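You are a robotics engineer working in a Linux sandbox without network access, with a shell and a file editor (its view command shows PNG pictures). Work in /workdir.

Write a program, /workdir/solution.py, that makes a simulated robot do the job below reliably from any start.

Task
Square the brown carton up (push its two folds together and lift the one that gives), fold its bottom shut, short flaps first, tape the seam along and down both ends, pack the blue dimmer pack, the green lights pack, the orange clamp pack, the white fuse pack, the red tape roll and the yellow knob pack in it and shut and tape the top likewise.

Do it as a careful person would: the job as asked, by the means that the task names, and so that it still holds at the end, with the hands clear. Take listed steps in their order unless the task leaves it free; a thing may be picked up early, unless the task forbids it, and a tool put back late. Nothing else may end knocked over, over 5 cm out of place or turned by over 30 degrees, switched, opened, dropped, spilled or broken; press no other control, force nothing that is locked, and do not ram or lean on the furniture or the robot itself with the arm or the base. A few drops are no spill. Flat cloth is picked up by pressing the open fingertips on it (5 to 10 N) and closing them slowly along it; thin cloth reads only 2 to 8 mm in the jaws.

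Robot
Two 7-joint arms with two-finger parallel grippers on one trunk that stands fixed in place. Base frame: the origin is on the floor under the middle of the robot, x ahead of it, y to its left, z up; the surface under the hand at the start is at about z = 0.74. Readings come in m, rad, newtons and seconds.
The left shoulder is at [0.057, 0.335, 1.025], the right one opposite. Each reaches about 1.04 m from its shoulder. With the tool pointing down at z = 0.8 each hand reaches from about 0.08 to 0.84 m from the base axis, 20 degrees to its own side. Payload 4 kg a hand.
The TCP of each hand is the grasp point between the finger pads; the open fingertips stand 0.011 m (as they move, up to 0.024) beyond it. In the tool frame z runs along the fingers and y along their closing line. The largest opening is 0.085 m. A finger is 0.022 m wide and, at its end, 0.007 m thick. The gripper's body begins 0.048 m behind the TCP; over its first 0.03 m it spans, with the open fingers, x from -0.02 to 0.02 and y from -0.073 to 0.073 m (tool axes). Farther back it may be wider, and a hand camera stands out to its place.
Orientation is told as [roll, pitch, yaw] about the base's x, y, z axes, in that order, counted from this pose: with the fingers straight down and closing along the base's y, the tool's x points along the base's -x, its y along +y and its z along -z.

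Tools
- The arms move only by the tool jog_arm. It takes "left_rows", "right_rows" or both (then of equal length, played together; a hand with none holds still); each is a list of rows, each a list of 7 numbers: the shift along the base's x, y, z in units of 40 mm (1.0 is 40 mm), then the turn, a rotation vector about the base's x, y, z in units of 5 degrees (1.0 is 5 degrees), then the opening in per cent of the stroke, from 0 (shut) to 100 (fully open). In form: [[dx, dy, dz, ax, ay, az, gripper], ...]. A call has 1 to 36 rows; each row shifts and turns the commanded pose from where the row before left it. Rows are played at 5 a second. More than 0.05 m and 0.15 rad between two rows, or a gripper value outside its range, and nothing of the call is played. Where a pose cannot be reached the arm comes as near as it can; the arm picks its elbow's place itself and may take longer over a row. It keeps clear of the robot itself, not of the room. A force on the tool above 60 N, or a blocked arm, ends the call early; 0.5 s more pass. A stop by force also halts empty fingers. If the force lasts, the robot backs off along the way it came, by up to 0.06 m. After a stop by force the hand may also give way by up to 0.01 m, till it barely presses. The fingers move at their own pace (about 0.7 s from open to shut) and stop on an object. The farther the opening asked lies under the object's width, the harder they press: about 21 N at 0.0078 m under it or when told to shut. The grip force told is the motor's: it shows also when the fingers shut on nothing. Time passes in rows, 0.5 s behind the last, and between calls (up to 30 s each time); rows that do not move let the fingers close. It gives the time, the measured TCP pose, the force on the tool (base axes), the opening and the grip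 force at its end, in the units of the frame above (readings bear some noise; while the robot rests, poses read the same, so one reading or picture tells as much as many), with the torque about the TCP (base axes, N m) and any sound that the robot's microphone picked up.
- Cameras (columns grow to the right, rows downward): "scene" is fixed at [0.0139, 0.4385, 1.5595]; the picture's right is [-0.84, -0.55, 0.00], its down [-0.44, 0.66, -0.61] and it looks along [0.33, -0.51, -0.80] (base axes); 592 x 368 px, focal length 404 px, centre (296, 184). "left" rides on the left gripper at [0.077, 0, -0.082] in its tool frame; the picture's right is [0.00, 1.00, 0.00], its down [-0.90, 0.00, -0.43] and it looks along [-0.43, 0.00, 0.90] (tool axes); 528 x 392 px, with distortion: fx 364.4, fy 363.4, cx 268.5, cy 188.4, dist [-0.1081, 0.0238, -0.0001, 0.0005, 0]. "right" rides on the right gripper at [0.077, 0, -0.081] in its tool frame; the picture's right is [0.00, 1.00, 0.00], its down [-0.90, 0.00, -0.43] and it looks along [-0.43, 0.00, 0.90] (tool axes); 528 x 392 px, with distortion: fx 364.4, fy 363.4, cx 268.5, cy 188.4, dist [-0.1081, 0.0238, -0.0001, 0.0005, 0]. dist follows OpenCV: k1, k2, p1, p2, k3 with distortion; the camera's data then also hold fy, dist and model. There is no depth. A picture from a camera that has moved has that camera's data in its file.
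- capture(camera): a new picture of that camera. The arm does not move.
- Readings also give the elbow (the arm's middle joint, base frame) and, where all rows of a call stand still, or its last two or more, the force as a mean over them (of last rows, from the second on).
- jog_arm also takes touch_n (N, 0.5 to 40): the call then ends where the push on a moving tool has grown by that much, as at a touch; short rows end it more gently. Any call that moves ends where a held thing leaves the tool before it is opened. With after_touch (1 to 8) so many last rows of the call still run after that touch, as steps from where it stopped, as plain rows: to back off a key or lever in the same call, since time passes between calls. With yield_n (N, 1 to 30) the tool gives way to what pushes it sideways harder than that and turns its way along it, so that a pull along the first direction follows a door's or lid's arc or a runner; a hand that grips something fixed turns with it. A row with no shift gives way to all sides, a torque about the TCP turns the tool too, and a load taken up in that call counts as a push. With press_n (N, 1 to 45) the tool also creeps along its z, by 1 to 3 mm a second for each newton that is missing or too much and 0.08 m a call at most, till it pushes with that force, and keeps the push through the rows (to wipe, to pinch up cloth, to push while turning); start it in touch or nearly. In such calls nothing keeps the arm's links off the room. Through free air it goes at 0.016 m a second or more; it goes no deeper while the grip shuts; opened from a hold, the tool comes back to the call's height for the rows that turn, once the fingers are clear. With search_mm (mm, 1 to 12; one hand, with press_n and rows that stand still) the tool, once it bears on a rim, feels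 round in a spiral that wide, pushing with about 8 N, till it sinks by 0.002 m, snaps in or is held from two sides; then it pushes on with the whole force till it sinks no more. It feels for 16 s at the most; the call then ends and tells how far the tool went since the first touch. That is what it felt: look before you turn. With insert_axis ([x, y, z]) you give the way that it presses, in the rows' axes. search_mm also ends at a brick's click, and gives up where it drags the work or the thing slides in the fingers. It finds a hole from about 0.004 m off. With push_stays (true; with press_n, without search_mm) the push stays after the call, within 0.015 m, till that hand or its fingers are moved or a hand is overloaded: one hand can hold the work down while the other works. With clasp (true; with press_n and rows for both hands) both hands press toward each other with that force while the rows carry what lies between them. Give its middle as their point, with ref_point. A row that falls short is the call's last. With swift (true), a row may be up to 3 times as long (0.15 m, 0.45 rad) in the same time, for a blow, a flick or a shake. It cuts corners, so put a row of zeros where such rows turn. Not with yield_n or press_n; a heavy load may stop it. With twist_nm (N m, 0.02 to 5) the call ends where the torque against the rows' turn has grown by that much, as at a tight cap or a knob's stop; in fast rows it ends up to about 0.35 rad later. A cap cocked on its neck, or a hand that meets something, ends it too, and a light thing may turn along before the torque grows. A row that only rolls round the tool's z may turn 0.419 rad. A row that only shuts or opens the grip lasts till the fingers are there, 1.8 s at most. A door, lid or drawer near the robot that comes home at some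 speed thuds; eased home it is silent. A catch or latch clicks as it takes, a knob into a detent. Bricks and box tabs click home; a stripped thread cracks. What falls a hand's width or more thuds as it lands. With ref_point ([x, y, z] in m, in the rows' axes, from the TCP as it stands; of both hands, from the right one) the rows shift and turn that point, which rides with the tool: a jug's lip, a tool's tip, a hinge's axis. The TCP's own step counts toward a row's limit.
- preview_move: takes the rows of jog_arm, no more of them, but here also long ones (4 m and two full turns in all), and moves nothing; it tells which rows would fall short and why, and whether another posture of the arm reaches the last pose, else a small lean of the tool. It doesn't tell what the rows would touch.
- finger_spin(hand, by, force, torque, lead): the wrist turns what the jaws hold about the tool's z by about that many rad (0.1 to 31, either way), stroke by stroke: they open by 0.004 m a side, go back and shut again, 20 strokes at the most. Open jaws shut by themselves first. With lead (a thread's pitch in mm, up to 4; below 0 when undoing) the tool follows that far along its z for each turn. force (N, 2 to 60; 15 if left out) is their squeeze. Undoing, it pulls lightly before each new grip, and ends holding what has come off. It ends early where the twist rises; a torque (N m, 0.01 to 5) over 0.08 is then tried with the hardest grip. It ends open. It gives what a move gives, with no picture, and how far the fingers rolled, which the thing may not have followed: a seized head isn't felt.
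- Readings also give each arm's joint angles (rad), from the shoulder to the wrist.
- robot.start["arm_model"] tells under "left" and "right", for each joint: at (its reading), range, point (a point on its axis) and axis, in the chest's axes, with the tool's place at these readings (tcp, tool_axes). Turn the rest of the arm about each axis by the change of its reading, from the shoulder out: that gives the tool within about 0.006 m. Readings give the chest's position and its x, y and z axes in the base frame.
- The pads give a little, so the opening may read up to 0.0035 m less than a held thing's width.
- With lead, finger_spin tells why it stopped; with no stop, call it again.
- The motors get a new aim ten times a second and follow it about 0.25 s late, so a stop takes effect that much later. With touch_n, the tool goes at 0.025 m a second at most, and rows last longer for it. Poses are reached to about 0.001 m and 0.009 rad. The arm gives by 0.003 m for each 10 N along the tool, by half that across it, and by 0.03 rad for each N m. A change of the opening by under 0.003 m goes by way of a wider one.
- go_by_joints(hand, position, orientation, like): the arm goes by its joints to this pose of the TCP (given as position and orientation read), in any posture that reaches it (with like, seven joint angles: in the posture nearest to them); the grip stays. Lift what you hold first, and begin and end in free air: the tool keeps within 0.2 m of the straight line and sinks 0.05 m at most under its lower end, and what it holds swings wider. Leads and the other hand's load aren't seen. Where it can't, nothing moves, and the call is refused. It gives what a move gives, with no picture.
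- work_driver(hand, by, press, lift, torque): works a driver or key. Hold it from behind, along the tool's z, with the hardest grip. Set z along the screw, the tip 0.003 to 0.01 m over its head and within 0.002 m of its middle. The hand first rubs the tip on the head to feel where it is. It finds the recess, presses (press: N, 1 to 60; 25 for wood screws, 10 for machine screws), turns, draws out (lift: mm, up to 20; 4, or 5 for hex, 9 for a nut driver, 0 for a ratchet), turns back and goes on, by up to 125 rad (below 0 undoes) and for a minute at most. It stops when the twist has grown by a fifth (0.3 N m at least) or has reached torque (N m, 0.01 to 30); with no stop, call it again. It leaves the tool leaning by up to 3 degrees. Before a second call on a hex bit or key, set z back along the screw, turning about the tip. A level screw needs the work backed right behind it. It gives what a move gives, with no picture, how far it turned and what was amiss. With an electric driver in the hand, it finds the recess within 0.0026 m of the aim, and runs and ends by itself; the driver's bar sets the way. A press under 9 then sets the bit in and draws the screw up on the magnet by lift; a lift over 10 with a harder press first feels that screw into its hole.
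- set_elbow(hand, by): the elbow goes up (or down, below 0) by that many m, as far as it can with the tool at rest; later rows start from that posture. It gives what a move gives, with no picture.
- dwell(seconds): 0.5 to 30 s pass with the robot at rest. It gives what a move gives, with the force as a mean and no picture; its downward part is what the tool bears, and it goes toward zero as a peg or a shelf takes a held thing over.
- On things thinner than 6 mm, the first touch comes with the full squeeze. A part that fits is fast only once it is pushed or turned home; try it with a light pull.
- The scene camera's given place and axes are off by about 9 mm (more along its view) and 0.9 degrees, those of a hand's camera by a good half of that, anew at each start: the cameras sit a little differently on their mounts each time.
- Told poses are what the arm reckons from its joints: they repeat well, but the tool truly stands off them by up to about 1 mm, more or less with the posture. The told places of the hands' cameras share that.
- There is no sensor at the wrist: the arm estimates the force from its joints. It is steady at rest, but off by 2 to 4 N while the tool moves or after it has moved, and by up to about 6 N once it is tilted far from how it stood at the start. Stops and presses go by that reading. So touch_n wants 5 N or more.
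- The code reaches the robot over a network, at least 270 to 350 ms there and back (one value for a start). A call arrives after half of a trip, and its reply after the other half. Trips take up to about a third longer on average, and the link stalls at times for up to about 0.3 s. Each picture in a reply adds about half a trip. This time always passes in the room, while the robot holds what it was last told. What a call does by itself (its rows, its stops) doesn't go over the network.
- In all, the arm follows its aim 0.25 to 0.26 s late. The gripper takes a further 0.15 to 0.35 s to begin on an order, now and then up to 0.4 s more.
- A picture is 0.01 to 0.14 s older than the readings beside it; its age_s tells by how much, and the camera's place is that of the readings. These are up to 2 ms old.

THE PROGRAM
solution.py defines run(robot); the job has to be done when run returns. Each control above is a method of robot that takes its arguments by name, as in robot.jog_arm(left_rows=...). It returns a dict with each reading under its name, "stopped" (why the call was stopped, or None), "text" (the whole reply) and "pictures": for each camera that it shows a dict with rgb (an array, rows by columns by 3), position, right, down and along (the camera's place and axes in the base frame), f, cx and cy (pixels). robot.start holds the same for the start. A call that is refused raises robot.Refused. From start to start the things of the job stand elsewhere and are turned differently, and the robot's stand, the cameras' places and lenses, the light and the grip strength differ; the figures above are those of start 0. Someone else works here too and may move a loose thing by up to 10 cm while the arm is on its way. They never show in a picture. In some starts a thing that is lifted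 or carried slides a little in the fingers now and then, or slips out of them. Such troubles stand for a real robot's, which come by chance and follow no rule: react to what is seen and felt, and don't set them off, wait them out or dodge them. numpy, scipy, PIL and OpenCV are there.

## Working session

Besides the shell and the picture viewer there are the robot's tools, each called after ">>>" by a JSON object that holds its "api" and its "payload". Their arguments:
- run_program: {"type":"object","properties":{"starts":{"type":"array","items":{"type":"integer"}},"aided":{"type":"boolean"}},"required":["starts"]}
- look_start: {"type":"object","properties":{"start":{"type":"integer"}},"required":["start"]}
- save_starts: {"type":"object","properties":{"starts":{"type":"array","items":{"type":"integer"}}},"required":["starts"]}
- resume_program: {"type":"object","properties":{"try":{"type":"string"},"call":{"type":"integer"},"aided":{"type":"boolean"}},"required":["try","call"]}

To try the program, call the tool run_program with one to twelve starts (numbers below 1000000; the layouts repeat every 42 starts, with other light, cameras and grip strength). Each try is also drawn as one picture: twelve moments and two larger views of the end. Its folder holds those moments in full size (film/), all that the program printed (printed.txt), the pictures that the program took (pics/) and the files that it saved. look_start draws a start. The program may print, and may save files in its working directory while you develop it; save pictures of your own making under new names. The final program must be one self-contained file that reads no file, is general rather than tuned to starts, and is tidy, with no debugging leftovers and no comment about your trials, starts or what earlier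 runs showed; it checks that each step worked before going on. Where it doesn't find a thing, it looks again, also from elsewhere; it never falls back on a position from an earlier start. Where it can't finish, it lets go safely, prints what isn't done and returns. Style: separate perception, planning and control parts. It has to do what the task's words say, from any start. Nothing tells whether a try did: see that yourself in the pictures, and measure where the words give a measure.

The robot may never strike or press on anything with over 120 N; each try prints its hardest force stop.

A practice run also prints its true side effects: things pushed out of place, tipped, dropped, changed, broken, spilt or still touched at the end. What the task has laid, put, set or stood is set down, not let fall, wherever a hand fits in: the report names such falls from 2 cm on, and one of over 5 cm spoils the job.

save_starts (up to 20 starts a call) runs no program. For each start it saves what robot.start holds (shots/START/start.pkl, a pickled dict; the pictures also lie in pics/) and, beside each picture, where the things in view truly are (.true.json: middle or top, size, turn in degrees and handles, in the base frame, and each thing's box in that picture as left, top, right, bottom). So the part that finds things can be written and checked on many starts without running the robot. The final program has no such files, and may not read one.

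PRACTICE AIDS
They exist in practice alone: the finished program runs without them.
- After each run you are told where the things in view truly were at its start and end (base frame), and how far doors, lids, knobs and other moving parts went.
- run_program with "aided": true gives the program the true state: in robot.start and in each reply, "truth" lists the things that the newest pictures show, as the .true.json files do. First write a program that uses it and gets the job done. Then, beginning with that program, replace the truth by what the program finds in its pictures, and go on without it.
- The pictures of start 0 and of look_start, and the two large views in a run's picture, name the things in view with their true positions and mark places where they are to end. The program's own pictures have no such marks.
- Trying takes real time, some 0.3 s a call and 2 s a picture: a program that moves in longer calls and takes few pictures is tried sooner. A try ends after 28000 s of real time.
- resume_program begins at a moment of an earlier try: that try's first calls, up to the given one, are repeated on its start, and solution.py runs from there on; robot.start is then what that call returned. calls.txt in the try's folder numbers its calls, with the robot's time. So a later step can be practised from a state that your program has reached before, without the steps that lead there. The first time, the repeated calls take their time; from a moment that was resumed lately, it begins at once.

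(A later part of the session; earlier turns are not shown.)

```bash
cd /workdir && cat src/c_moves.py
```

```text
# ---------------------------------------------------------------- planning: the moves
# A move is a dict of the ways in which each hand can do its part, mostly in the frame of the thing worked on.
# The flat carton's frame lies on the table under the middle of its lower long wall, y toward the left fold.
# The squared carton's frame is in its middle, x along the seam, z toward the end that is being worked on.
# The tape gun's frame is in its roller, x toward the nose, y toward the roll.

CLASP_OPENING = 0.06
STRADDLE_OPENING = 0.07
HOLD_OPENING = 0.04
GUN_OPENING = 0.055
TURNING_STYLES = ((1, 33, 60), (1, 33, 72), (1, 47, 60), (1, 47, 72), (1, 60, 72), (-1, 60, 33), (-1, 60, 47), (-1, 60, 60))

GUN_SWIVEL = 21.7                                                                       # of the gun in the fingers
GUN_PICK = frame((-0.188, 0.0335, 0), ry(-14) @ rz(180) @ DOWN)                         # the hand on the lying gun
GUN_GRIP = frame((-0.195, 0.0335, -0.0045), ry(-16 - GUN_SWIVEL) @ rz(180) @ DOWN)      # its handle's end against the palm
GUN_NOSE = vec(0.012, 0, -GUN_HALF)
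GUN_BALLS = np.array([(0, 0, 0, 0.028), (-0.05, 0.025, 0, 0.035), (-0.105, 0.058, 0, 0.06), (-0.16, 0.035, 0, 0.03),
                      (-0.24, 0.0335, 0, 0.02), (-0.285, 0.0335, 0, 0.027)])
GUN_LOAD = np.column_stack([apply(inverse(GUN_GRIP), GUN_BALLS[:, :3]), GUN_BALLS[:, 3]])


def sighting(point, distance, R):
    """The hand's pose at which a point lies `distance` from its camera, amid what the fingers leave clear of the picture."""
    return with_point(point, R @ DOWN, (0.077 - distance * sin(16), 0, distance * cos(16) - 0.082))


def surveying(point, yaw, pitch):
    return [Way(abs(more) / 40, view=sighting(point, distance, rz(yaw) @ ry(pitch + more)))
            for distance, more in ((0.43, 0), (0.41, 12), (0.45, -12))]


def viewing(hand, point, distance, yaw, side=None):
    """Look at a point from above, or from `side`; best with the picture's rows along the bearing `yaw`."""
    tilts = (0, 15, 30) if side is None else (50, 35)
    side = unit(vec(0.06 - point[0], 0.335 * SIDE[hand] - point[1], 0)) if side is None else side
    return {hand: [Way(cost + abs(tilt - tilts[0]) / 60,
                       view=sighting(point, distance + more, about(np.cross(EZ, side), tilt) @ rz(yaw + turn) @ ry(10)))
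                   for turn, cost, more in ((-90, 0, 0), (90, 0, 0), (0, 0.3, 0.03), (180, 0.3, 0.03)) for tilt in tilts]}


def parking(hand, work):
    """Hold the hand high on its own side, well away from the place of work."""
    spots = [vec(x, y * SIDE[hand], 1.12) for x, y in ((0.4, 0.36), (0.36, 0.46), (0.32, 0.56), (0.28, 0.66))]
    return {hand: [Way(abs(turn) / 400 + 0.1 * i + 8 * max(0, 0.42 - norm((spot - work)[:2])), park=frame(spot, rz(turn) @ DOWN))
                   for i, spot in enumerate(spots) for turn in (0, -90, 90, 180)]}


def dragging(start, goal):
    """Slide the flat carton over the table under the open fingertips of both hands; failing that, of one."""
    def way(y, turn, lean, cost):
        def tips(z):
            return with_point((0, y, z), rz(turn) @ ry(-lean) @ DOWN, (-FINGER * np.sign(lean), 0, tip_depth(STROKE)))

        return Way(cost + lean / 100, hover=start @ tips(0.12), above=start @ tips(0.025), press=start @ tips(0.004),
                   drag=course @ tips(0.004), clear=goal @ tips(0.1))

    course = [blend(start, goal, share) for share in np.linspace(0, 1, 4)]
    return [{hand: [way(y, turn * SIDE[hand], lean, cost) for turn, lean in ((0, 0), (0, 20), (-50, 20), (-90, 20))] for hand, y in spots.items()}
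            for cost, spots in ((0, {'left': 0.04, 'right': -0.18}), (12, {'right': -0.07}), (12, {'left': -0.07}))]


def squaring(higher=0.0):
    """Push the folds together till the right one rises, lead it up and then past upright, as card springs back."""
    def left(y, lean):
        return with_point((0, y, 2 * FINGER * sin(lean)), rx(-lean) @ rz(-90) @ DOWN, (-FINGER, 0, tip_depth(CLASP_OPENING)))

    def right(y, z, lean, finger, yaw):
        side = finger * (STROKE / 2 + 0.001 * (finger + 1)) * cos(yaw)
        return with_point((0, y, z), rx(lean) @ rz(yaw) @ DOWN, (0, side, tip_depth(STROKE)))

    def inward(a):
        return np.interp(a, (8, 20, 45), (0.025, 0.008, 0.002)), 0.11 * (1 - cos(a))

    def backing(a):
        return left(LENGTH / 2 - sum(inward(a)), np.interp(a, (20, 50, 90), (9, 13, 26)))

    def lifting(a, yaw):
        press, slide = inward(a)
        rise = WIDTH * sin(a) + np.interp(a, (8, 20, 90), (0.0087 + higher, 0.0024, -0.001))
        return right(-LENGTH / 2 - slide + press - WIDTH * cos(a), rise, 25, -1, yaw)

    def leaning(a, lean, yaw):
        return right(-LENGTH / 2 - 0.115 + STROKE - WIDTH * cos(a), 0.0035 + 0.137 * sin(a), lean, 1, yaw)

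    opening, rising, over = (4, 8, 12, 16, 20), (30, 45, 60, 75, 90), np.linspace(99, 137, 5)
    near, up = left(LENGTH / 2 + 0.007, 9), backing(90)
    away = shifted(up, (0, 0.16, 0.24))
    ways = {'left': [Way(hover=raised(near, 0.12), above=raised(near, 0.02), down=near, push=backing(0),
                         open=[backing(a) for a in opening], rise=[backing(a) for a in rising], level=[up] * 2,
                         leave=[shifted(up, (0, 0.03, 0)), away], over=[away] * 5, back=[away] * 3)], 'right': []}
    for yaw in (0, 180):
        near, up = right(-LENGTH / 2 - WIDTH - 0.010, 0.0087 + higher, 25, -1, yaw), leaning(90, 0, yaw)
        ways['right'].append(Way(
            hover=raised(near, 0.12), above=raised(near, 0.02), down=near, push=lifting(0, yaw),
            open=[lifting(a, yaw) for a in opening], rise=[lifting(a, yaw) for a in rising],
            level=[leaning(90, 25, yaw), up], leave=[up] * 2, over=[leaning(a, 0, yaw) for a in over],
            back=[leaning(115, 0, yaw), up, raised(up, 0.08)]))
    return ways


def wall_grip(normal, lean, slant, side, point):
    """Both fingertips on a wall; the hand stands `slant` degrees off it, toward `lean`, and may rock past 90."""
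    R = axes_from(-(normal * sin(slant) + lean * cos(slant)), side * (normal * cos(slant) - lean * sin(slant)))
    edge = np.sign(cos(slant))
    return with_point(point + lean * FINGER * edge, R, (-FINGER * side * edge, 0, tip_depth(CLASP_OPENING)))


def clasping(course, goal, axis, half, middle, styles):
    """Clasp the carton by the two walls that face along `axis` and lead it through `course`.

    A style is the direction that the hand leans to, the side of its camera and its slant at each pose.
    """
    ways = {hand: [] for hand in HANDS}
    for hand, (lean, side, slants) in itertools.product(HANDS, styles):
        normal, slants = axis * SIDE[hand], np.broadcast_to(slants, len(course))
        grips = [pose @ wall_grip(normal, lean, slant, side, middle + normal * (half - 0.006)) for pose, slant in zip(course, slants)]
        near, part = (shifted(grips[i], course[i][:3, :3] @ normal * 0.028) for i in (0, -1))
        ways[hand].append(Way(goal=goal, hover=raised(near, 0.1), near=near, clasp=grips[0], course=grips[1:-1],
                              land=grips[-1], part=part, clear=raised(part, 0.1)))
    return ways


def skimming(poses, corners, lifts):
    """The poses with the carton's lowest corner so far over the table."""
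    return [raised(pose, TABLE_Z + lift - apply(pose, corners)[:, 2].min())
            for pose, lift in zip(poses, np.broadcast_to(lifts, len(poses)))]


def standing_up(start, goal):
    poses = skimming([blend(start, goal, share) for share in np.linspace(0, 1, 10)], TUBE.corners, 0.015)
    leans = [EZ * sin(a) - EY * cos(a) for a in (20, 40, 60, 80)]
    styles = [(lean, side, slant) for lean in leans for side, slant in ((1, 33), (1, 47), (-1, 66))]
    return clasping([start] + poses + [goal], goal, EX, END, vec(0, 0, 0), styles)


def turning_over(start, middle):
    """Bring the carton to the pose `middle`, and turn it there end over end."""
    poses = [blend(start, middle, share) for share in np.linspace(0, 1, 4)]
    poses += [middle @ frame(R=ry(a)) for a in np.linspace(0, 180, 13)[1:]]
    shares = np.r_[np.zeros(5), np.linspace(0, 1, 13)[1:], 1]
    lifts = np.interp(shares[1:-1], (0, 0.3, 0.8, 1), (0.015, 0.05, 0.06, 0.03))
    course = [start] + skimming(poses, BOTTOM_TAPED.corners, lifts) + skimming(poses[-1:], BOTTOM_TAPED.corners, 0)
    styles = [(EZ, side, np.interp(shares, (0, 0.3, 0.7, 1), (first, 80, 100, 180 - last)))
              for side, first, last in TURNING_STYLES]
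    return clasping(course, course[-1] @ frame(R=ry(180)), EY, WIDTH / 2 + CARD, EZ * -0.028, styles)


def shifting(thing, start, goal):
    """Clasp the carton by its long walls and set it down close by."""
    poses = skimming([blend(start, goal, share) for share in np.linspace(0, 1, 5)], thing.corners, 0.006)
    styles = [(EZ, side, slant) for side, slant in ((1, 33), (1, 47), (1, 60), (-1, 60))]
    return clasping([start] + poses + [goal], goal, EY, WIDTH / 2 + CARD, vec(0, 0, 0), styles)


def reaching_sides():
    """The first part of turning the carton over."""
    return {hand: [Way(hover=way['hover'], near=way['near']) for way in ways]
            for hand, ways in turning_over(np.eye(4), np.eye(4)).items()}


def swinging(start, goal, lift):
    """Pinch a long flap and swing the carton round by it; one move for each hand."""
    course = [raised(blend(start, goal, share), lift) for share in np.linspace(0, 1, 5)]
    grips = [frame((0, side * (WIDTH + CARD) / 2, RIM + 0.05), ry(pitch) @ rz(turn) @ DOWN)
             for side, turn, pitch in itertools.product((-1, 1), (0, 180), (0, -25, 25))]
    back = frame((0, 0, -0.07))
    return [{hand: [Way(hover=start @ grip @ back, pinch=start @ grip, lift=course[0] @ grip, course=course[1:] @ grip,
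                        land=goal @ grip, clear=goal @ grip @ back) for grip in grips]} for hand in ('right', 'left')]


def hinge_of(side):
    """For the carton's sides in the order +x, +y, -x, -y: the outward direction, and the middle of the upper flap's crease."""
    outward = rz(90 * side) @ EX
    return outward, outward * vec(LENGTH + CARD, WIDTH + CARD, 0) / 2 + EZ * (RIM if side % 2 else RIM - CARD)


def leaning_out(outward, lean, aside):
    return about(outward, aside) @ axes_from(-(EZ * cos(lean) + outward * sin(lean)), outward)


def folding(side, shape, last, radius, leans):
    """Push a flap in with shut fingers. `leans` holds choices of (outward, sideways) lean of the hand."""
    def tip(angle, lean, aside):
        run, face = EZ * cos(angle) - outward * sin(angle), outward * cos(angle) + EZ * sin(angle)
        point = hinge + run * np.interp(angle, (0, 90), (0.05, radius))
        if side % 2 == 0:
            aside *= np.interp(angle, (24, 90), (1, 0.3))           # the knuckles have to pass between the long flaps
            point[1] += outward[0] * 0.001 * np.clip(shape[0], -8, 8)   # off the middle, the push squares a sheared carton
        R = leaning_out(outward, np.interp(angle, (110, 135), (lean, min(lean, 9))), aside)
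        return with_point(point + face * (CARD / 2 + FINGER * abs(face @ R[:, 0])), R, (0, 0, tip_depth(0)))

    (outward, hinge), first = hinge_of(side), min(shape[1 + side], 0)
    return [Way(abs(lean[1]) / (100 if side % 2 else 40) + 0.4 * (lean[0] < 10), hover=shifted(tip(first, *lean), outward * 0.025 + EZ * 0.04),
                beside=shifted(tip(first, *lean), outward * 0.025), start=[tip(0, *lean), tip(24, *lean)],
                fold=[tip(a, *lean) for a in np.linspace(24, last, 8)[1:]],
                back=[tip(a, *lean) for a in np.linspace(last, 40, 5)[1:]] + [shifted(tip(40, *lean), outward * 0.04 + EZ * 0.06)])
            for lean in leans]


def short_flaps(shape, empty):
    """In the empty carton they can be folded so far that they stay level."""
    last, leans = (152, ((15, 0), (2, 0), (15, -14))) if empty else (112, ((15, 0), (15, -20), (2, 0), (2, -20)))
    return {hand: folding(1 - SIDE[hand], shape, last, 0.05, leans) for hand in HANDS}


def long_leans(hand):
    return (30, 0), (45, 0), (30, -20 * SIDE[hand]), (30, 20 * SIDE[hand])


def long_flaps(shape, hands=HANDS):
    return {hand: folding(2 - SIDE[hand], shape, 97, 0.04, long_leans(hand)) for hand in hands}


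def spreading(shape):
    """Bend both long flaps a little outward from inside, so that the short ones pass between them."""
    def ways(side, leans):
        def finger(angle, lean, aside):
            edge = hinge + (FLAP + CARD / 2) * (EZ * cos(angle) - outward * sin(angle))
            return with_point(edge - outward * CARD / 2, leaning_out(outward, lean, aside), (FINGER, 0, tip_depth(0) - 0.02))

        (outward, hinge), first = hinge_of(side), max(shape[1 + side], 0) + 12
        return [Way(abs(lean[1]) / 100, hover=raised(finger(first, *lean), 0.06), inside=finger(first, *lean),
                    spread=[finger(0, *lean), finger(-22, *lean)], back=[finger(5, *lean), raised(finger(5, *lean), 0.05)]) for lean in leans]

    return {hand: ways(2 - SIDE[hand], long_leans(hand)) for hand in HANDS}


def pressing(spot, depth, opening, turns, height=0.09):
    """The left hand's fingertips come down on a spot of the carton's top, with any of the turns given."""
    return {'left': [Way(cost, **{stage: with_point((*spot, TOP + z), R @ DOWN, (0, 0, tip_depth(opening)))
                                  for stage, z in (('hover', height), ('press', -depth))}) for R, cost in turns]}


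def keeping_short_flaps():
    return pressing((0, 0.028), 0.009, STROKE, [(rx(-3) @ rz(-90), 0), (rx(-10) @ rz(-90), 0.3)])


def straddling():
    """Hold both long flaps down, a finger on each."""
    turns = [(rz(yaw) @ ry(-lean), abs(yaw) / 150) for yaw, lean in ((0, 8), (0, 15), (-25, 8), (-25, 15), (-40, 22))]
    return pressing((-0.047, 0), 0.007, STRADDLE_OPENING, turns, 0.07)


def steadying():
    """Hold the carton down behind the gun."""
    turns = [(rz(yaw) @ rx(-lean) @ rz(-90), yaw / 150 + abs(lean - 30) / 50) for yaw in (0, 30) for lean in (30, 45)]
    return pressing((0.045, 0.02), 0.007, HOLD_OPENING, turns, 0.05)


def taping():
    """Roll up the far end, along the seam and down the near end, and tilt the blade into the tape."""
    def at(*marks):
        return [frame((x, 0, TOP + z), ry(pitch) @ rx(90)) @ GUN_GRIP for x, z, pitch in marks]

    out, on = END + ROLLER, ROLLER - 0.004
    middle = Way(along=at((0.03, on, 86), (0, on, 74), (-0.03, on - 0.002, 62), (-0.06, on - 0.004, 50), (-0.09, on - 0.006, 38)))
    near = Way(corner=at((-0.09, on - 0.006, 38), (0.002 - END, on, 37), (-out, on + 0.003, 37), (-out - 0.009, 0.002, 37),
                         (-out - 0.008, -0.014, 37)),
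               press=at((0.008 - out, -0.014, 37)), leg=at((0.008 - out, -0.046, 37)),
               cut=at((0.008 - out, -0.046, 55), (0.008 - out, -0.046, 61)),
               leave=at((-out - 0.012, -0.044, 58), (-out - 0.025, -0.036, 66), (-out - 0.03, -0.01, 70)))
    return {'right': [Way(then=(middle, near), hover=at((out + 0.015, 0.08, 68)),
                          beside=at((out + 0.018, 0.03, 74), (out + 0.018, -0.015, 86), (out + 0.015, -0.048, 86)),
                          press=at((out - 0.014, -0.048, 86)), leg=at((out - 0.014, -0.01, 86)),
                          corner=at((out - 0.005, 0.004, 86), (END + 0.003, ROLLER, 86), (END - 0.006, on + 0.003, 86), (END - 0.016, on, 86)),
                          along=at((0.03, on, 86)))]}


def starting_tape():
    """The left hand holds the flaps down while the right one begins to tape."""
    move = taping()
    rest = len(move['right'][0].path) - 1
    return {'left': [Way(way.cost, hover=way['hover'], press=[way['press'][0]] * rest) for way in straddling()['left']], **move}


def tilted_gun(grip, angle):
    """The hand's pose when it keeps its pitch while the gun, held by `grip`, turns about its nose on the table."""
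    return frame(GUN_NOSE + ry(angle) @ (place(grip) - GUN_NOSE), GUN_PICK[:3, :3])


def taking_gun():
    """Lift the handle with a light grip, so that the gun swivels till the handle's end rests against the palm."""
    swivel = [tilted_gun(GUN_PICK, a) for a in np.linspace(0, GUN_SWIVEL, 5)[1:]]
    return {'right': [Way(hover=raised(GUN_PICK, 0.12), above=raised(GUN_PICK, 0.03), grip=GUN_PICK, swivel=swivel,
                          lift=raised(swivel[-1], 0.13))]}


def drawing_gun(start, goal):
    """Draw the gun by its handle over the table; one move for each hand."""
    course = [raised(blend(start, goal, share), 0.004) for share in np.linspace(0, 1, 4)]
    grips = [frame(place(GUN_PICK), rx(roll) @ ry(pitch) @ rz(turn) @ DOWN)
             for roll, pitch, turn in itertools.product((0, -12, 12), (0, -20, 20), (0, 180))]
    return [{hand: [Way(1 + 20 * grip[2, 1] ** 2, hover=raised(start @ grip, 0.12), above=raised(start @ grip, 0.03), grip=start @ grip,
                        draw=course @ grip, land=goal @ grip, clear=raised(goal @ grip, 0.12)) for grip in grips]} for hand in ('right', 'left')]


def setting_down(lower):
    """Set a held thing down through these poses of the hand."""
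    return Way(hover=raised(lower[0], 0.1), above=raised(lower[0], 0.01), lower=lower, clear=raised(lower[-1], 0.12))


def laying_gun():
    return setting_down([tilted_gun(GUN_GRIP, a) for a in np.linspace(GUN_SWIVEL, 0.6, 5)])


def good_grip(good):
    """The hand on a good, across its width; it leans so that it keeps clear of the carton's end."""
    _, width, height = good.size
    pitch = np.interp(abs(good.along), (0.02, 0.021, 0.045, 0.062), (-12, 12, 12, 20))
    grip = with_point((0, 0, height / 2 - min(0.022, height - 0.006)), ry(pitch) @ rz(180) @ DOWN,
                      (FINGER * np.sign(pitch), 0, tip_depth(width)))
    grip[0, 3] = 0.012 * sin(pitch)
    return grip


def putting(good, box, along):
    """Set a held good on a place in the carton: the ways, for either hand."""
    facings = (0, 180) if abs(along) < 0.02 else (0,) if along < 0 else (180,)
    puts = [box @ good.slot(along) @ frame((0, 0, 0.001), rz(facing)) @ good_grip(good) for facing in facings]
    overs = [raised(put, place(box)[2] + RIM + FLAP + 0.06 - place(put)[2]) for put in puts]
    return [Way(over=over, put=put, clear=over) for put, over in zip(puts, overs)]


def packing(good, pose, box):
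    """The same, beginning with taking the good."""
    ways = []
    for way, turn in itertools.product(putting(good, box, good.along), range(0, 360, 90 if good.size[0] == good.size[1] else 180)):
        pick, over = pose @ frame(R=rz(turn)) @ good_grip(good), way['over'][0]
        up = blend(pick, over, 0.15)
        up[2, 3] = over[2, 3]
        ways.append(Way(hover=raised(pick, 0.1), above=raised(pick, 0.03), grip=pick, lift=raised(pick, 0.07), up=up, **way.stages))
    return ways


def fetching(good, pose, home):
    """Bring a fallen good back to its own place; the hand turns it flat on the way."""
    ways, back = [], frame((0, 0, -0.04))
    for turn, angle, facing in itertools.product(range(0, 360, 90), range(-180, 180, 15), (0, 180)):
        width, lean = good.size[(1 + turn // 90) % 2], wrap(angle, 180)
        tips, tilt = (0, 0, tip_depth(width)), max(0, abs(lean) - 45)       # by `tilt` it settles when it is let go
        pick = pose @ with_point((0, 0, 0), rz(turn) @ ry(angle) @ DOWN, tips)
        put = home @ with_point((0, 0, 0.001 + 0.03 * sin(tilt)), rz(turn + facing) @ ry(np.clip(lean, -45, 45)) @ DOWN, tips)
        if pick[2, 2] < -0.55 and abs(pick[2, 1]) < 0.6 and tilt < 20:
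            ways.append(Way(8 * width + 2 * abs(pick[2, 1]) + pick[2, 2] + 1 + abs(lean) / 100,
                            hover=raised(pick @ back, 0.06), above=pick @ back, grip=pick,
                            up=[raised(pick, 0.06), raised(blend(pick, put, 0.1), 0.22)], over=[raised(put, 0.22), raised(put, 0.03)],
                            put=put, clear=[put @ back, raised(put @ back, 0.06)]))
    return ways
```

```bash
cd /workdir && cat src/d_control.py src/e3_seeing.py
```

```text
# ---------------------------------------------------------------- control

class Arms:
    """The two arms: queues rows for them, plays the rows and keeps the latest readings."""

    ROW_TIME = 0.2
    ROWS_A_CALL = 36

    def __init__(self, robot, planner):
        self.robot, self.planner, self.read = robot, planner, robot.start
        self.aim = {h: self.pose(h) for h in HANDS}         # where the queued rows end
        self.opening = {h: STROKE for h in HANDS}
        self.load = {h: NO_LOAD for h in HANDS}
        self.holding = {}                                   # for each hand that holds something: its width
        self.last_held = frame()                            # where a hand was when it last ceased to hold something
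        self.queue, self.heard = [], []

    def call(self, name, **arguments):
        reply = getattr(self.robot, name)(**arguments)
        for sounds in re.findall(r'heard: (.*)', reply['text']):
            self.heard += sounds.split(', ')
        if 'left_position' in reply:
            self.read = reply
        return reply

    def check_hold(self):
        for hand, width in list(self.holding.items()):
            if abs(self.width(hand) - width) > min(0.007, 0.6 * width):
                self.forget_queue()
                self.let_go(hand)
                raise Lost(f'the {hand} hand has lost its hold')

    def forget_queue(self):
        self.queue, self.aim = [], {h: self.pose(h) for h in HANDS}

    def let_go(self, hand):
        if self.holding.pop(hand, None):
            self.last_held = self.pose(hand)
        self.load[hand] = NO_LOAD

    def pose(self, hand):
        turn = Rotation.from_euler('xyz', self.read[hand + '_orientation']).as_matrix()
        return frame(self.read[hand + '_position'], turn @ DOWN)

    def joints(self, hand):
        return np.array(self.read[hand + '_joint angles'])

    def force(self, hand):
        return np.array(self.read[hand + '_ft_force'])

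    def width(self, hand):
        return self.read[hand + '_width']

    def squeeze(self, axis):
        """How hard the hands push toward each other along an axis that points to the left one."""
        return (self.force('left') - self.force('right')) @ axis / 2

    def lag(self, hand, point):
        """How far a point of the tool frame is held back from its aim."""
        return apply(self.aim[hand], point) - apply(self.pose(hand), point)

    def picture(self, camera):
        return self.call('capture', camera=camera)['pictures'][camera]

    def add(self, paths, speed=0.24, turn=0.74, opening=None):
        """Queue a path (or one pose) for each of the hands named, to be played together."""
        self.opening.update(opening or {})
        paths = {h: np.reshape(path, (-1, 4, 4)) for h, path in paths.items()}
        for i in range(max(map(len, paths.values()))):
            goal = {h: path[min(i, len(path) - 1)] for h, path in paths.items()}
            n = max(pieces(self.aim[h], goal[h], speed * self.ROW_TIME, turn * self.ROW_TIME) for h in goal)
            for j in range(n):
                poses = {h: blend(self.aim[h], goal[h], (j + 1) / n) for h in goal}
                self.queue.append((dict(self.aim) if j == 0 else {**self.queue[-1][0], **self.queue[-1][1]},
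                                   poses, dict(self.opening)))
            self.aim.update(goal)
        return self

    def follow(self, ways, stage, speed=0.24, turn=0.74, opening=None):
        """Queue one stage of each hand's way; with `opening`, all these hands take it."""
        return self.add({h: way[stage] for h, way in ways.items()}, speed, turn,
                        None if opening is None else dict.fromkeys(ways, opening))

    def pause(self, hands, rows, opening=None):
        """Queue rows that stand still."""
        return self.add({h: [self.aim[h]] * rows for h in hands}, opening=None if opening is None else dict.fromkeys(hands, opening))

    def play(self, **options):
        """Play the queue. Returns whether it ended early at a touch."""
        queue, self.queue = self.queue, []
        while queue:
            part, queue = queue[:self.ROWS_A_CALL], queue[self.ROWS_A_CALL:]
            hands = [h for h in HANDS if any(h in poses for _, poses, _ in part)]
            rows = {h + '_rows': [self.row(before[h], poses.get(h, before[h]), opening[h])
                                  for before, poses, opening in part] for h in hands}
            stop = self.call('jog_arm', **rows, **options)['stopped']
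            self.check_hold()
            if not stop:
                continue
            goal, row = dict(self.aim), re.search(r'row (\d+)', stop)
            self.aim = {h: self.pose(h) for h in HANDS}
            if 'touch_n' in options and 'as much as was asked' in stop:
                return True
            if 'left the tool' not in stop or not row:
                raise Trouble('an arm was stopped: ' + stop)
            left_over = part[int(row.group(1)) - 1:] + queue        # a pushing hand came free: go on
            before, poses, opening = left_over[0]
            self.add({**before, **poses}, opening=opening)
            queue, self.queue = self.queue + left_over[1:], []
            self.aim, self.opening = goal, dict(left_over[-1][2])
        return False

    @staticmethod
    def row(before, after, opening):
        step, turn = (place(after) - place(before)) / 0.04, np.degrees(turn_between(before, after)) / 5
        return [*map(float, step), *map(float, turn), float(np.clip(100 * opening / STROKE, 0, 100))]

    def move(self, paths, speed=0.24, turn=0.74, opening=None, **options):
        return self.add(paths, speed, turn, opening).play(**options)

    def swing(self, hand, postures):
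        """Go straight through joint space to each of the postures. Returns whether the robot let it."""
        self.play()
        for goal in postures:
            start = self.joints(hand)
            steps = np.linspace(start, goal, int(np.abs(goal - start).max() / 1.1) + 2)
            for before, q in zip(steps, steps[1:]):
                if not (self.go_to(hand, q) or self.go_to(hand, (before + q) / 2) and self.go_to(hand, q)):
                    return False
        return True

    def go_to(self, hand, q):
        p, R, _, _ = self.planner.chains[hand].forward(q[None])
        angles = Rotation.from_matrix(R[0] @ DOWN).as_euler('xyz')
        try:
            stop = self.call('go_by_joints', hand=hand, position=p[0].tolist(), orientation=angles.tolist(), like=q.tolist())['stopped']
        except self.robot.Refused:
            return False
        self.aim[hand] = self.pose(hand)
        self.check_hold()
        if stop:
            raise Trouble('an arm was stopped: ' + stop)
        return True

    def set_elbow_for(self, hand, way, touches):
        """With the tool at rest, put the elbow where it is best for a way that goes on from here."""
        self.play()
        for enough in (0.003, 0.025, 0.025):
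            _, (rise,), _ = self.planner.rate_sequel(hand, self.joints(hand)[None], way, self.load[hand], touches)
            if abs(rise) <= enough:
                break
            self.call('set_elbow', hand=hand, by=float(rise))

    def grasp(self, hand, width, opening=0):
        """Shut the fingers on something that is `width` wide."""
        self.pause([hand], 1, opening).play()
        self.holding[hand] = width
        self.check_hold()

    def release(self, hand, opening):
        self.play()
        self.let_go(hand)
        self.pause([hand], 1, opening).play()

    def draw_back(self):
        """Give up what was planned, and take the hands off the work: backward first, then up."""
        self.forget_queue()
        backs = {h: self.aim[h] @ frame((0, 0, -0.04)) for h in HANDS if place(self.aim[h])[2] < TABLE_Z + 0.3}
        if backs:
            self.move({h: [back, raised(back, 0.08)] for h, back in backs.items()}, 0.1)

    def approach(self, moves, touches=(), opening=None):
        """Choose among moves, and among their ways, and go to the start. Returns each hand's way, or None."""
        self.play()
        cost, order = BARRED, None
        for move in moves if isinstance(moves, list) else [moves]:
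            cost, order = min((cost, order), self.planner.choose(self, move, touches), key=lambda pair: pair[0])
            if cost < GOOD * len(move):
                break
        if order is None:
            return None
        plans = dict(order)
        if opening is not None:
            self.opening.update({h: opening[h] if isinstance(opening, dict) else opening for h in plans})
        if len(order) == 2 and not any(plan.postures for plan in plans.values()) and \
                ball_gap(plans['left'].lead_balls[:, None], plans['right'].lead_balls).min() > 0.04:
            self.add({h: refine([self.aim[h]] + plan.lead, step=0.047, turn=0.146)[0][1:] for h, plan in order})
        else:
            for hand, plan in order:
                if plan.lead:
                    self.add({hand: plan.lead})
                if plan.postures:
                    if not self.swing(hand, plan.postures):
                        return None
                    self.add({hand: plan.way.path[0]})
        self.play()
        self.aim.update({h: self.pose(h) for h in plans})
        return {h: plan.way for h, plan in order}


# ---------------------------------------------------------------- perception: what the views tell

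def wood_border(views, places, along, inward):
    """Among the places, the one where wood begins: on the lines `along`, going `inward`."""
    def wood_and_clear(*steps):
        points = (places + vec(*steps)[:, None])[..., None, None] * inward + along + EZ * TABLE_Z
        return np.array([[view.at(view.colour('wood'), points) for view in views], [view.at(view.clear, points) for view in views]])

    def share(*steps):
        wood, clear = wood_and_clear(*steps).sum((1, 2, 4))
        return wood / np.maximum(clear, 1)

    wood, clear = wood_and_clear(0.008, -0.008)
    contrast = ndimage.uniform_filter1d(((wood[:, 0] - wood[:, 1]) * clear.prod(1)).sum((0, 2)), 7)
    contrast *= share(0.015, 0.03, 0.045) > 1.7 * share(-0.015, -0.04, -0.07, -0.1)
    return places[contrast.argmax()] if contrast.max() > 15 else None


def table_front(views):
    return wood_border(views, np.arange(0.1, 0.58, 0.002), np.arange(-0.6, 0.4, 0.01)[:, None] * EY, EX)


def table_end(views, front):
    """Where the table meets the wall on the robot's right."""
    return wood_border(views, np.arange(-0.98, -0.62, 0.002), np.arange(front + 0.02, front + 0.5, 0.005)[:, None] * EX, EY)


def likely(thing, fit, colour=0.4):
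    """Whether enough of the model's edges and colour was found."""
    return fit.edges > (0.15 if thing.name == 'carton' else 0.25) and fit.colour > colour and fit.seen > 0.25


def locate(thing, views, near, reach, turn):
    """Find a thing within `reach` (along x and y) and `turn` of a pose; a good may stand on its board or on the table."""
    shares = [view.at(view.clear, apply(near, thing.middle + 0.7 * (thing.corners - thing.middle))).mean() for view in views]
    fitter, shape = Fitter(thing, [view for view, share in zip(views, shares) if share >= 0.3 * max(shares)]), usual_shape(thing)
    flat = isinstance(thing, Good) and near[2, 2] > 0.9999
    levels = [stand(*place(near)[:2], yaw_of(near), thing, TABLE_Z + z) for z in (BOARD, 0)] if flat else [near]
    fit = max((fitter.finish(fitter.best_pose(level, shape, reach, turn), shape) for level in levels), key=fitter.worth)
    if not likely(thing, fit):
        return None
    return fitter.with_leaning_flaps(fit) if isinstance(thing, Carton) and not thing.long else fit


def moved_by(thing, views, pose, shape):
    """How far, by views from close by, a thing seems to be from a pose."""
    fitter = Fitter(thing, [view.halved() for view in views] if thing.name == 'carton' else views)
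    fit = fitter.finish(fitter.best_pose(pose, shape, (0.11, 0.11), 15, favour=0.03), shape, passes=())
    return distance_of(thing, fit.pose, pose) if likely(thing, fit) else np.inf


def lies_at(good, view, pose):
    """Whether a good is seen at about this pose, in the carton's shade."""
    fitter = Fitter(good, [view])
    fit = fitter.finish(fitter.best_pose(pose, (), (0.035, 0.035), 30), ())
    return fit.seen > 0.6 and fit.colour > 0.15 and fit.edges + fitter.colour_weight * fit.colour > 0.48


def taped(view, box, path):
    """At which points of a path round the carton the tape is seen: it is redder than the card beside it, or shines."""
    def excess(image):
        values = view.at(image, points)
        return np.median(values[:, 4:], 1) - np.median(values[:, :4], 1)

    points = apply(box, np.asarray(path)[:, None] + vec(-0.05, -0.04, 0.04, 0.05, -0.01, 0, 0.01)[:, None] * EY)
    redder, brighter = excess(view.chroma()[0]), excess(cv2.blur(np.log(view.rgb[..., 0] + 6.0), (3, 3)))
    return (redder + 1.5 * np.maximum(brighter, 0) > 0.13) & view.at(view.clear, points).all(1)


def seam_taped(view, box):
    """The share of the seam that is under tape."""
    return taped(view, box, [(x, 0, TOP + 0.001) for x in np.linspace(-0.085, 0.085, 18)]).mean()


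def leg_length(view, box, end):
    """How far the tape runs down one end."""
    depths = np.arange(0.014, 0.09, 0.002)
    return depths[np.argmin(np.r_[taped(view, box, [(end * END, 0, TOP - z) for z in depths[:-1]]), False])]


def locate_fallen(thing, views, spot, reach):
    """Find a thing whose middle is within `reach` of a spot. The gun has to lie on its usual side, a good may lie anyhow."""
    fitter, turn = Fitter(thing, views), 180 if thing is GUN else 90
    lies = [(np.eye(3), 0)] if thing is GUN else [(np.eye(3), 0), (np.eye(3), BOARD), (rx(90), BOARD / 2), (ry(90), BOARD / 2)]
    starts = [with_point((*spot[:2], TABLE_Z + level + np.abs(R[2]) @ thing.size / 2), R, thing.middle) for R, level in lies]
    settled = reach < 0.05          # it is known which thing lies there, and glare on it is not to mislead
    if settled:
        fitter.colour_weight = 0.2
    fits = [fitter.finish(fitter.best_pose(start, (), (reach, reach), turn), ()) for start in starts[:2 if 'roll' in thing.name else None]]
    tumbled = [fitter.result(fitter.tumble(fit.pose), ()) for fit in fits if thing is not GUN]
    _, fit = max([(fitter.worth(fit) + 0.06, fit) for fit in fits] + [(fitter.worth(fit), fit) for fit in tumbled], key=lambda pair: pair[0])
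    return fit if likely(thing, fit, 0.15 if settled and fit.edges > 0.35 else 0.4) else None


def shows_inside(good, view, box):
    """Whether a patch of a good's colour is seen in the open carton; a warm one has to be stronger than the card's."""
    x, y = np.meshgrid(np.arange(-0.093, 0.094, 0.003), np.arange(-0.063, 0.064, 0.003))
    points = apply(box, np.dstack([x, y, np.full_like(x, FLOOR + 0.04)]))
    like = view.at(view.colour(good.colour), points)
    if good.colour in ('red', 'orange', 'yellow'):
        like = np.sqrt(like) * np.clip((view.at(view.tint()[1], points) - 0.72) / 0.15, 0, 1)
    return ndimage.uniform_filter(like, 5).max() > 0.6
```

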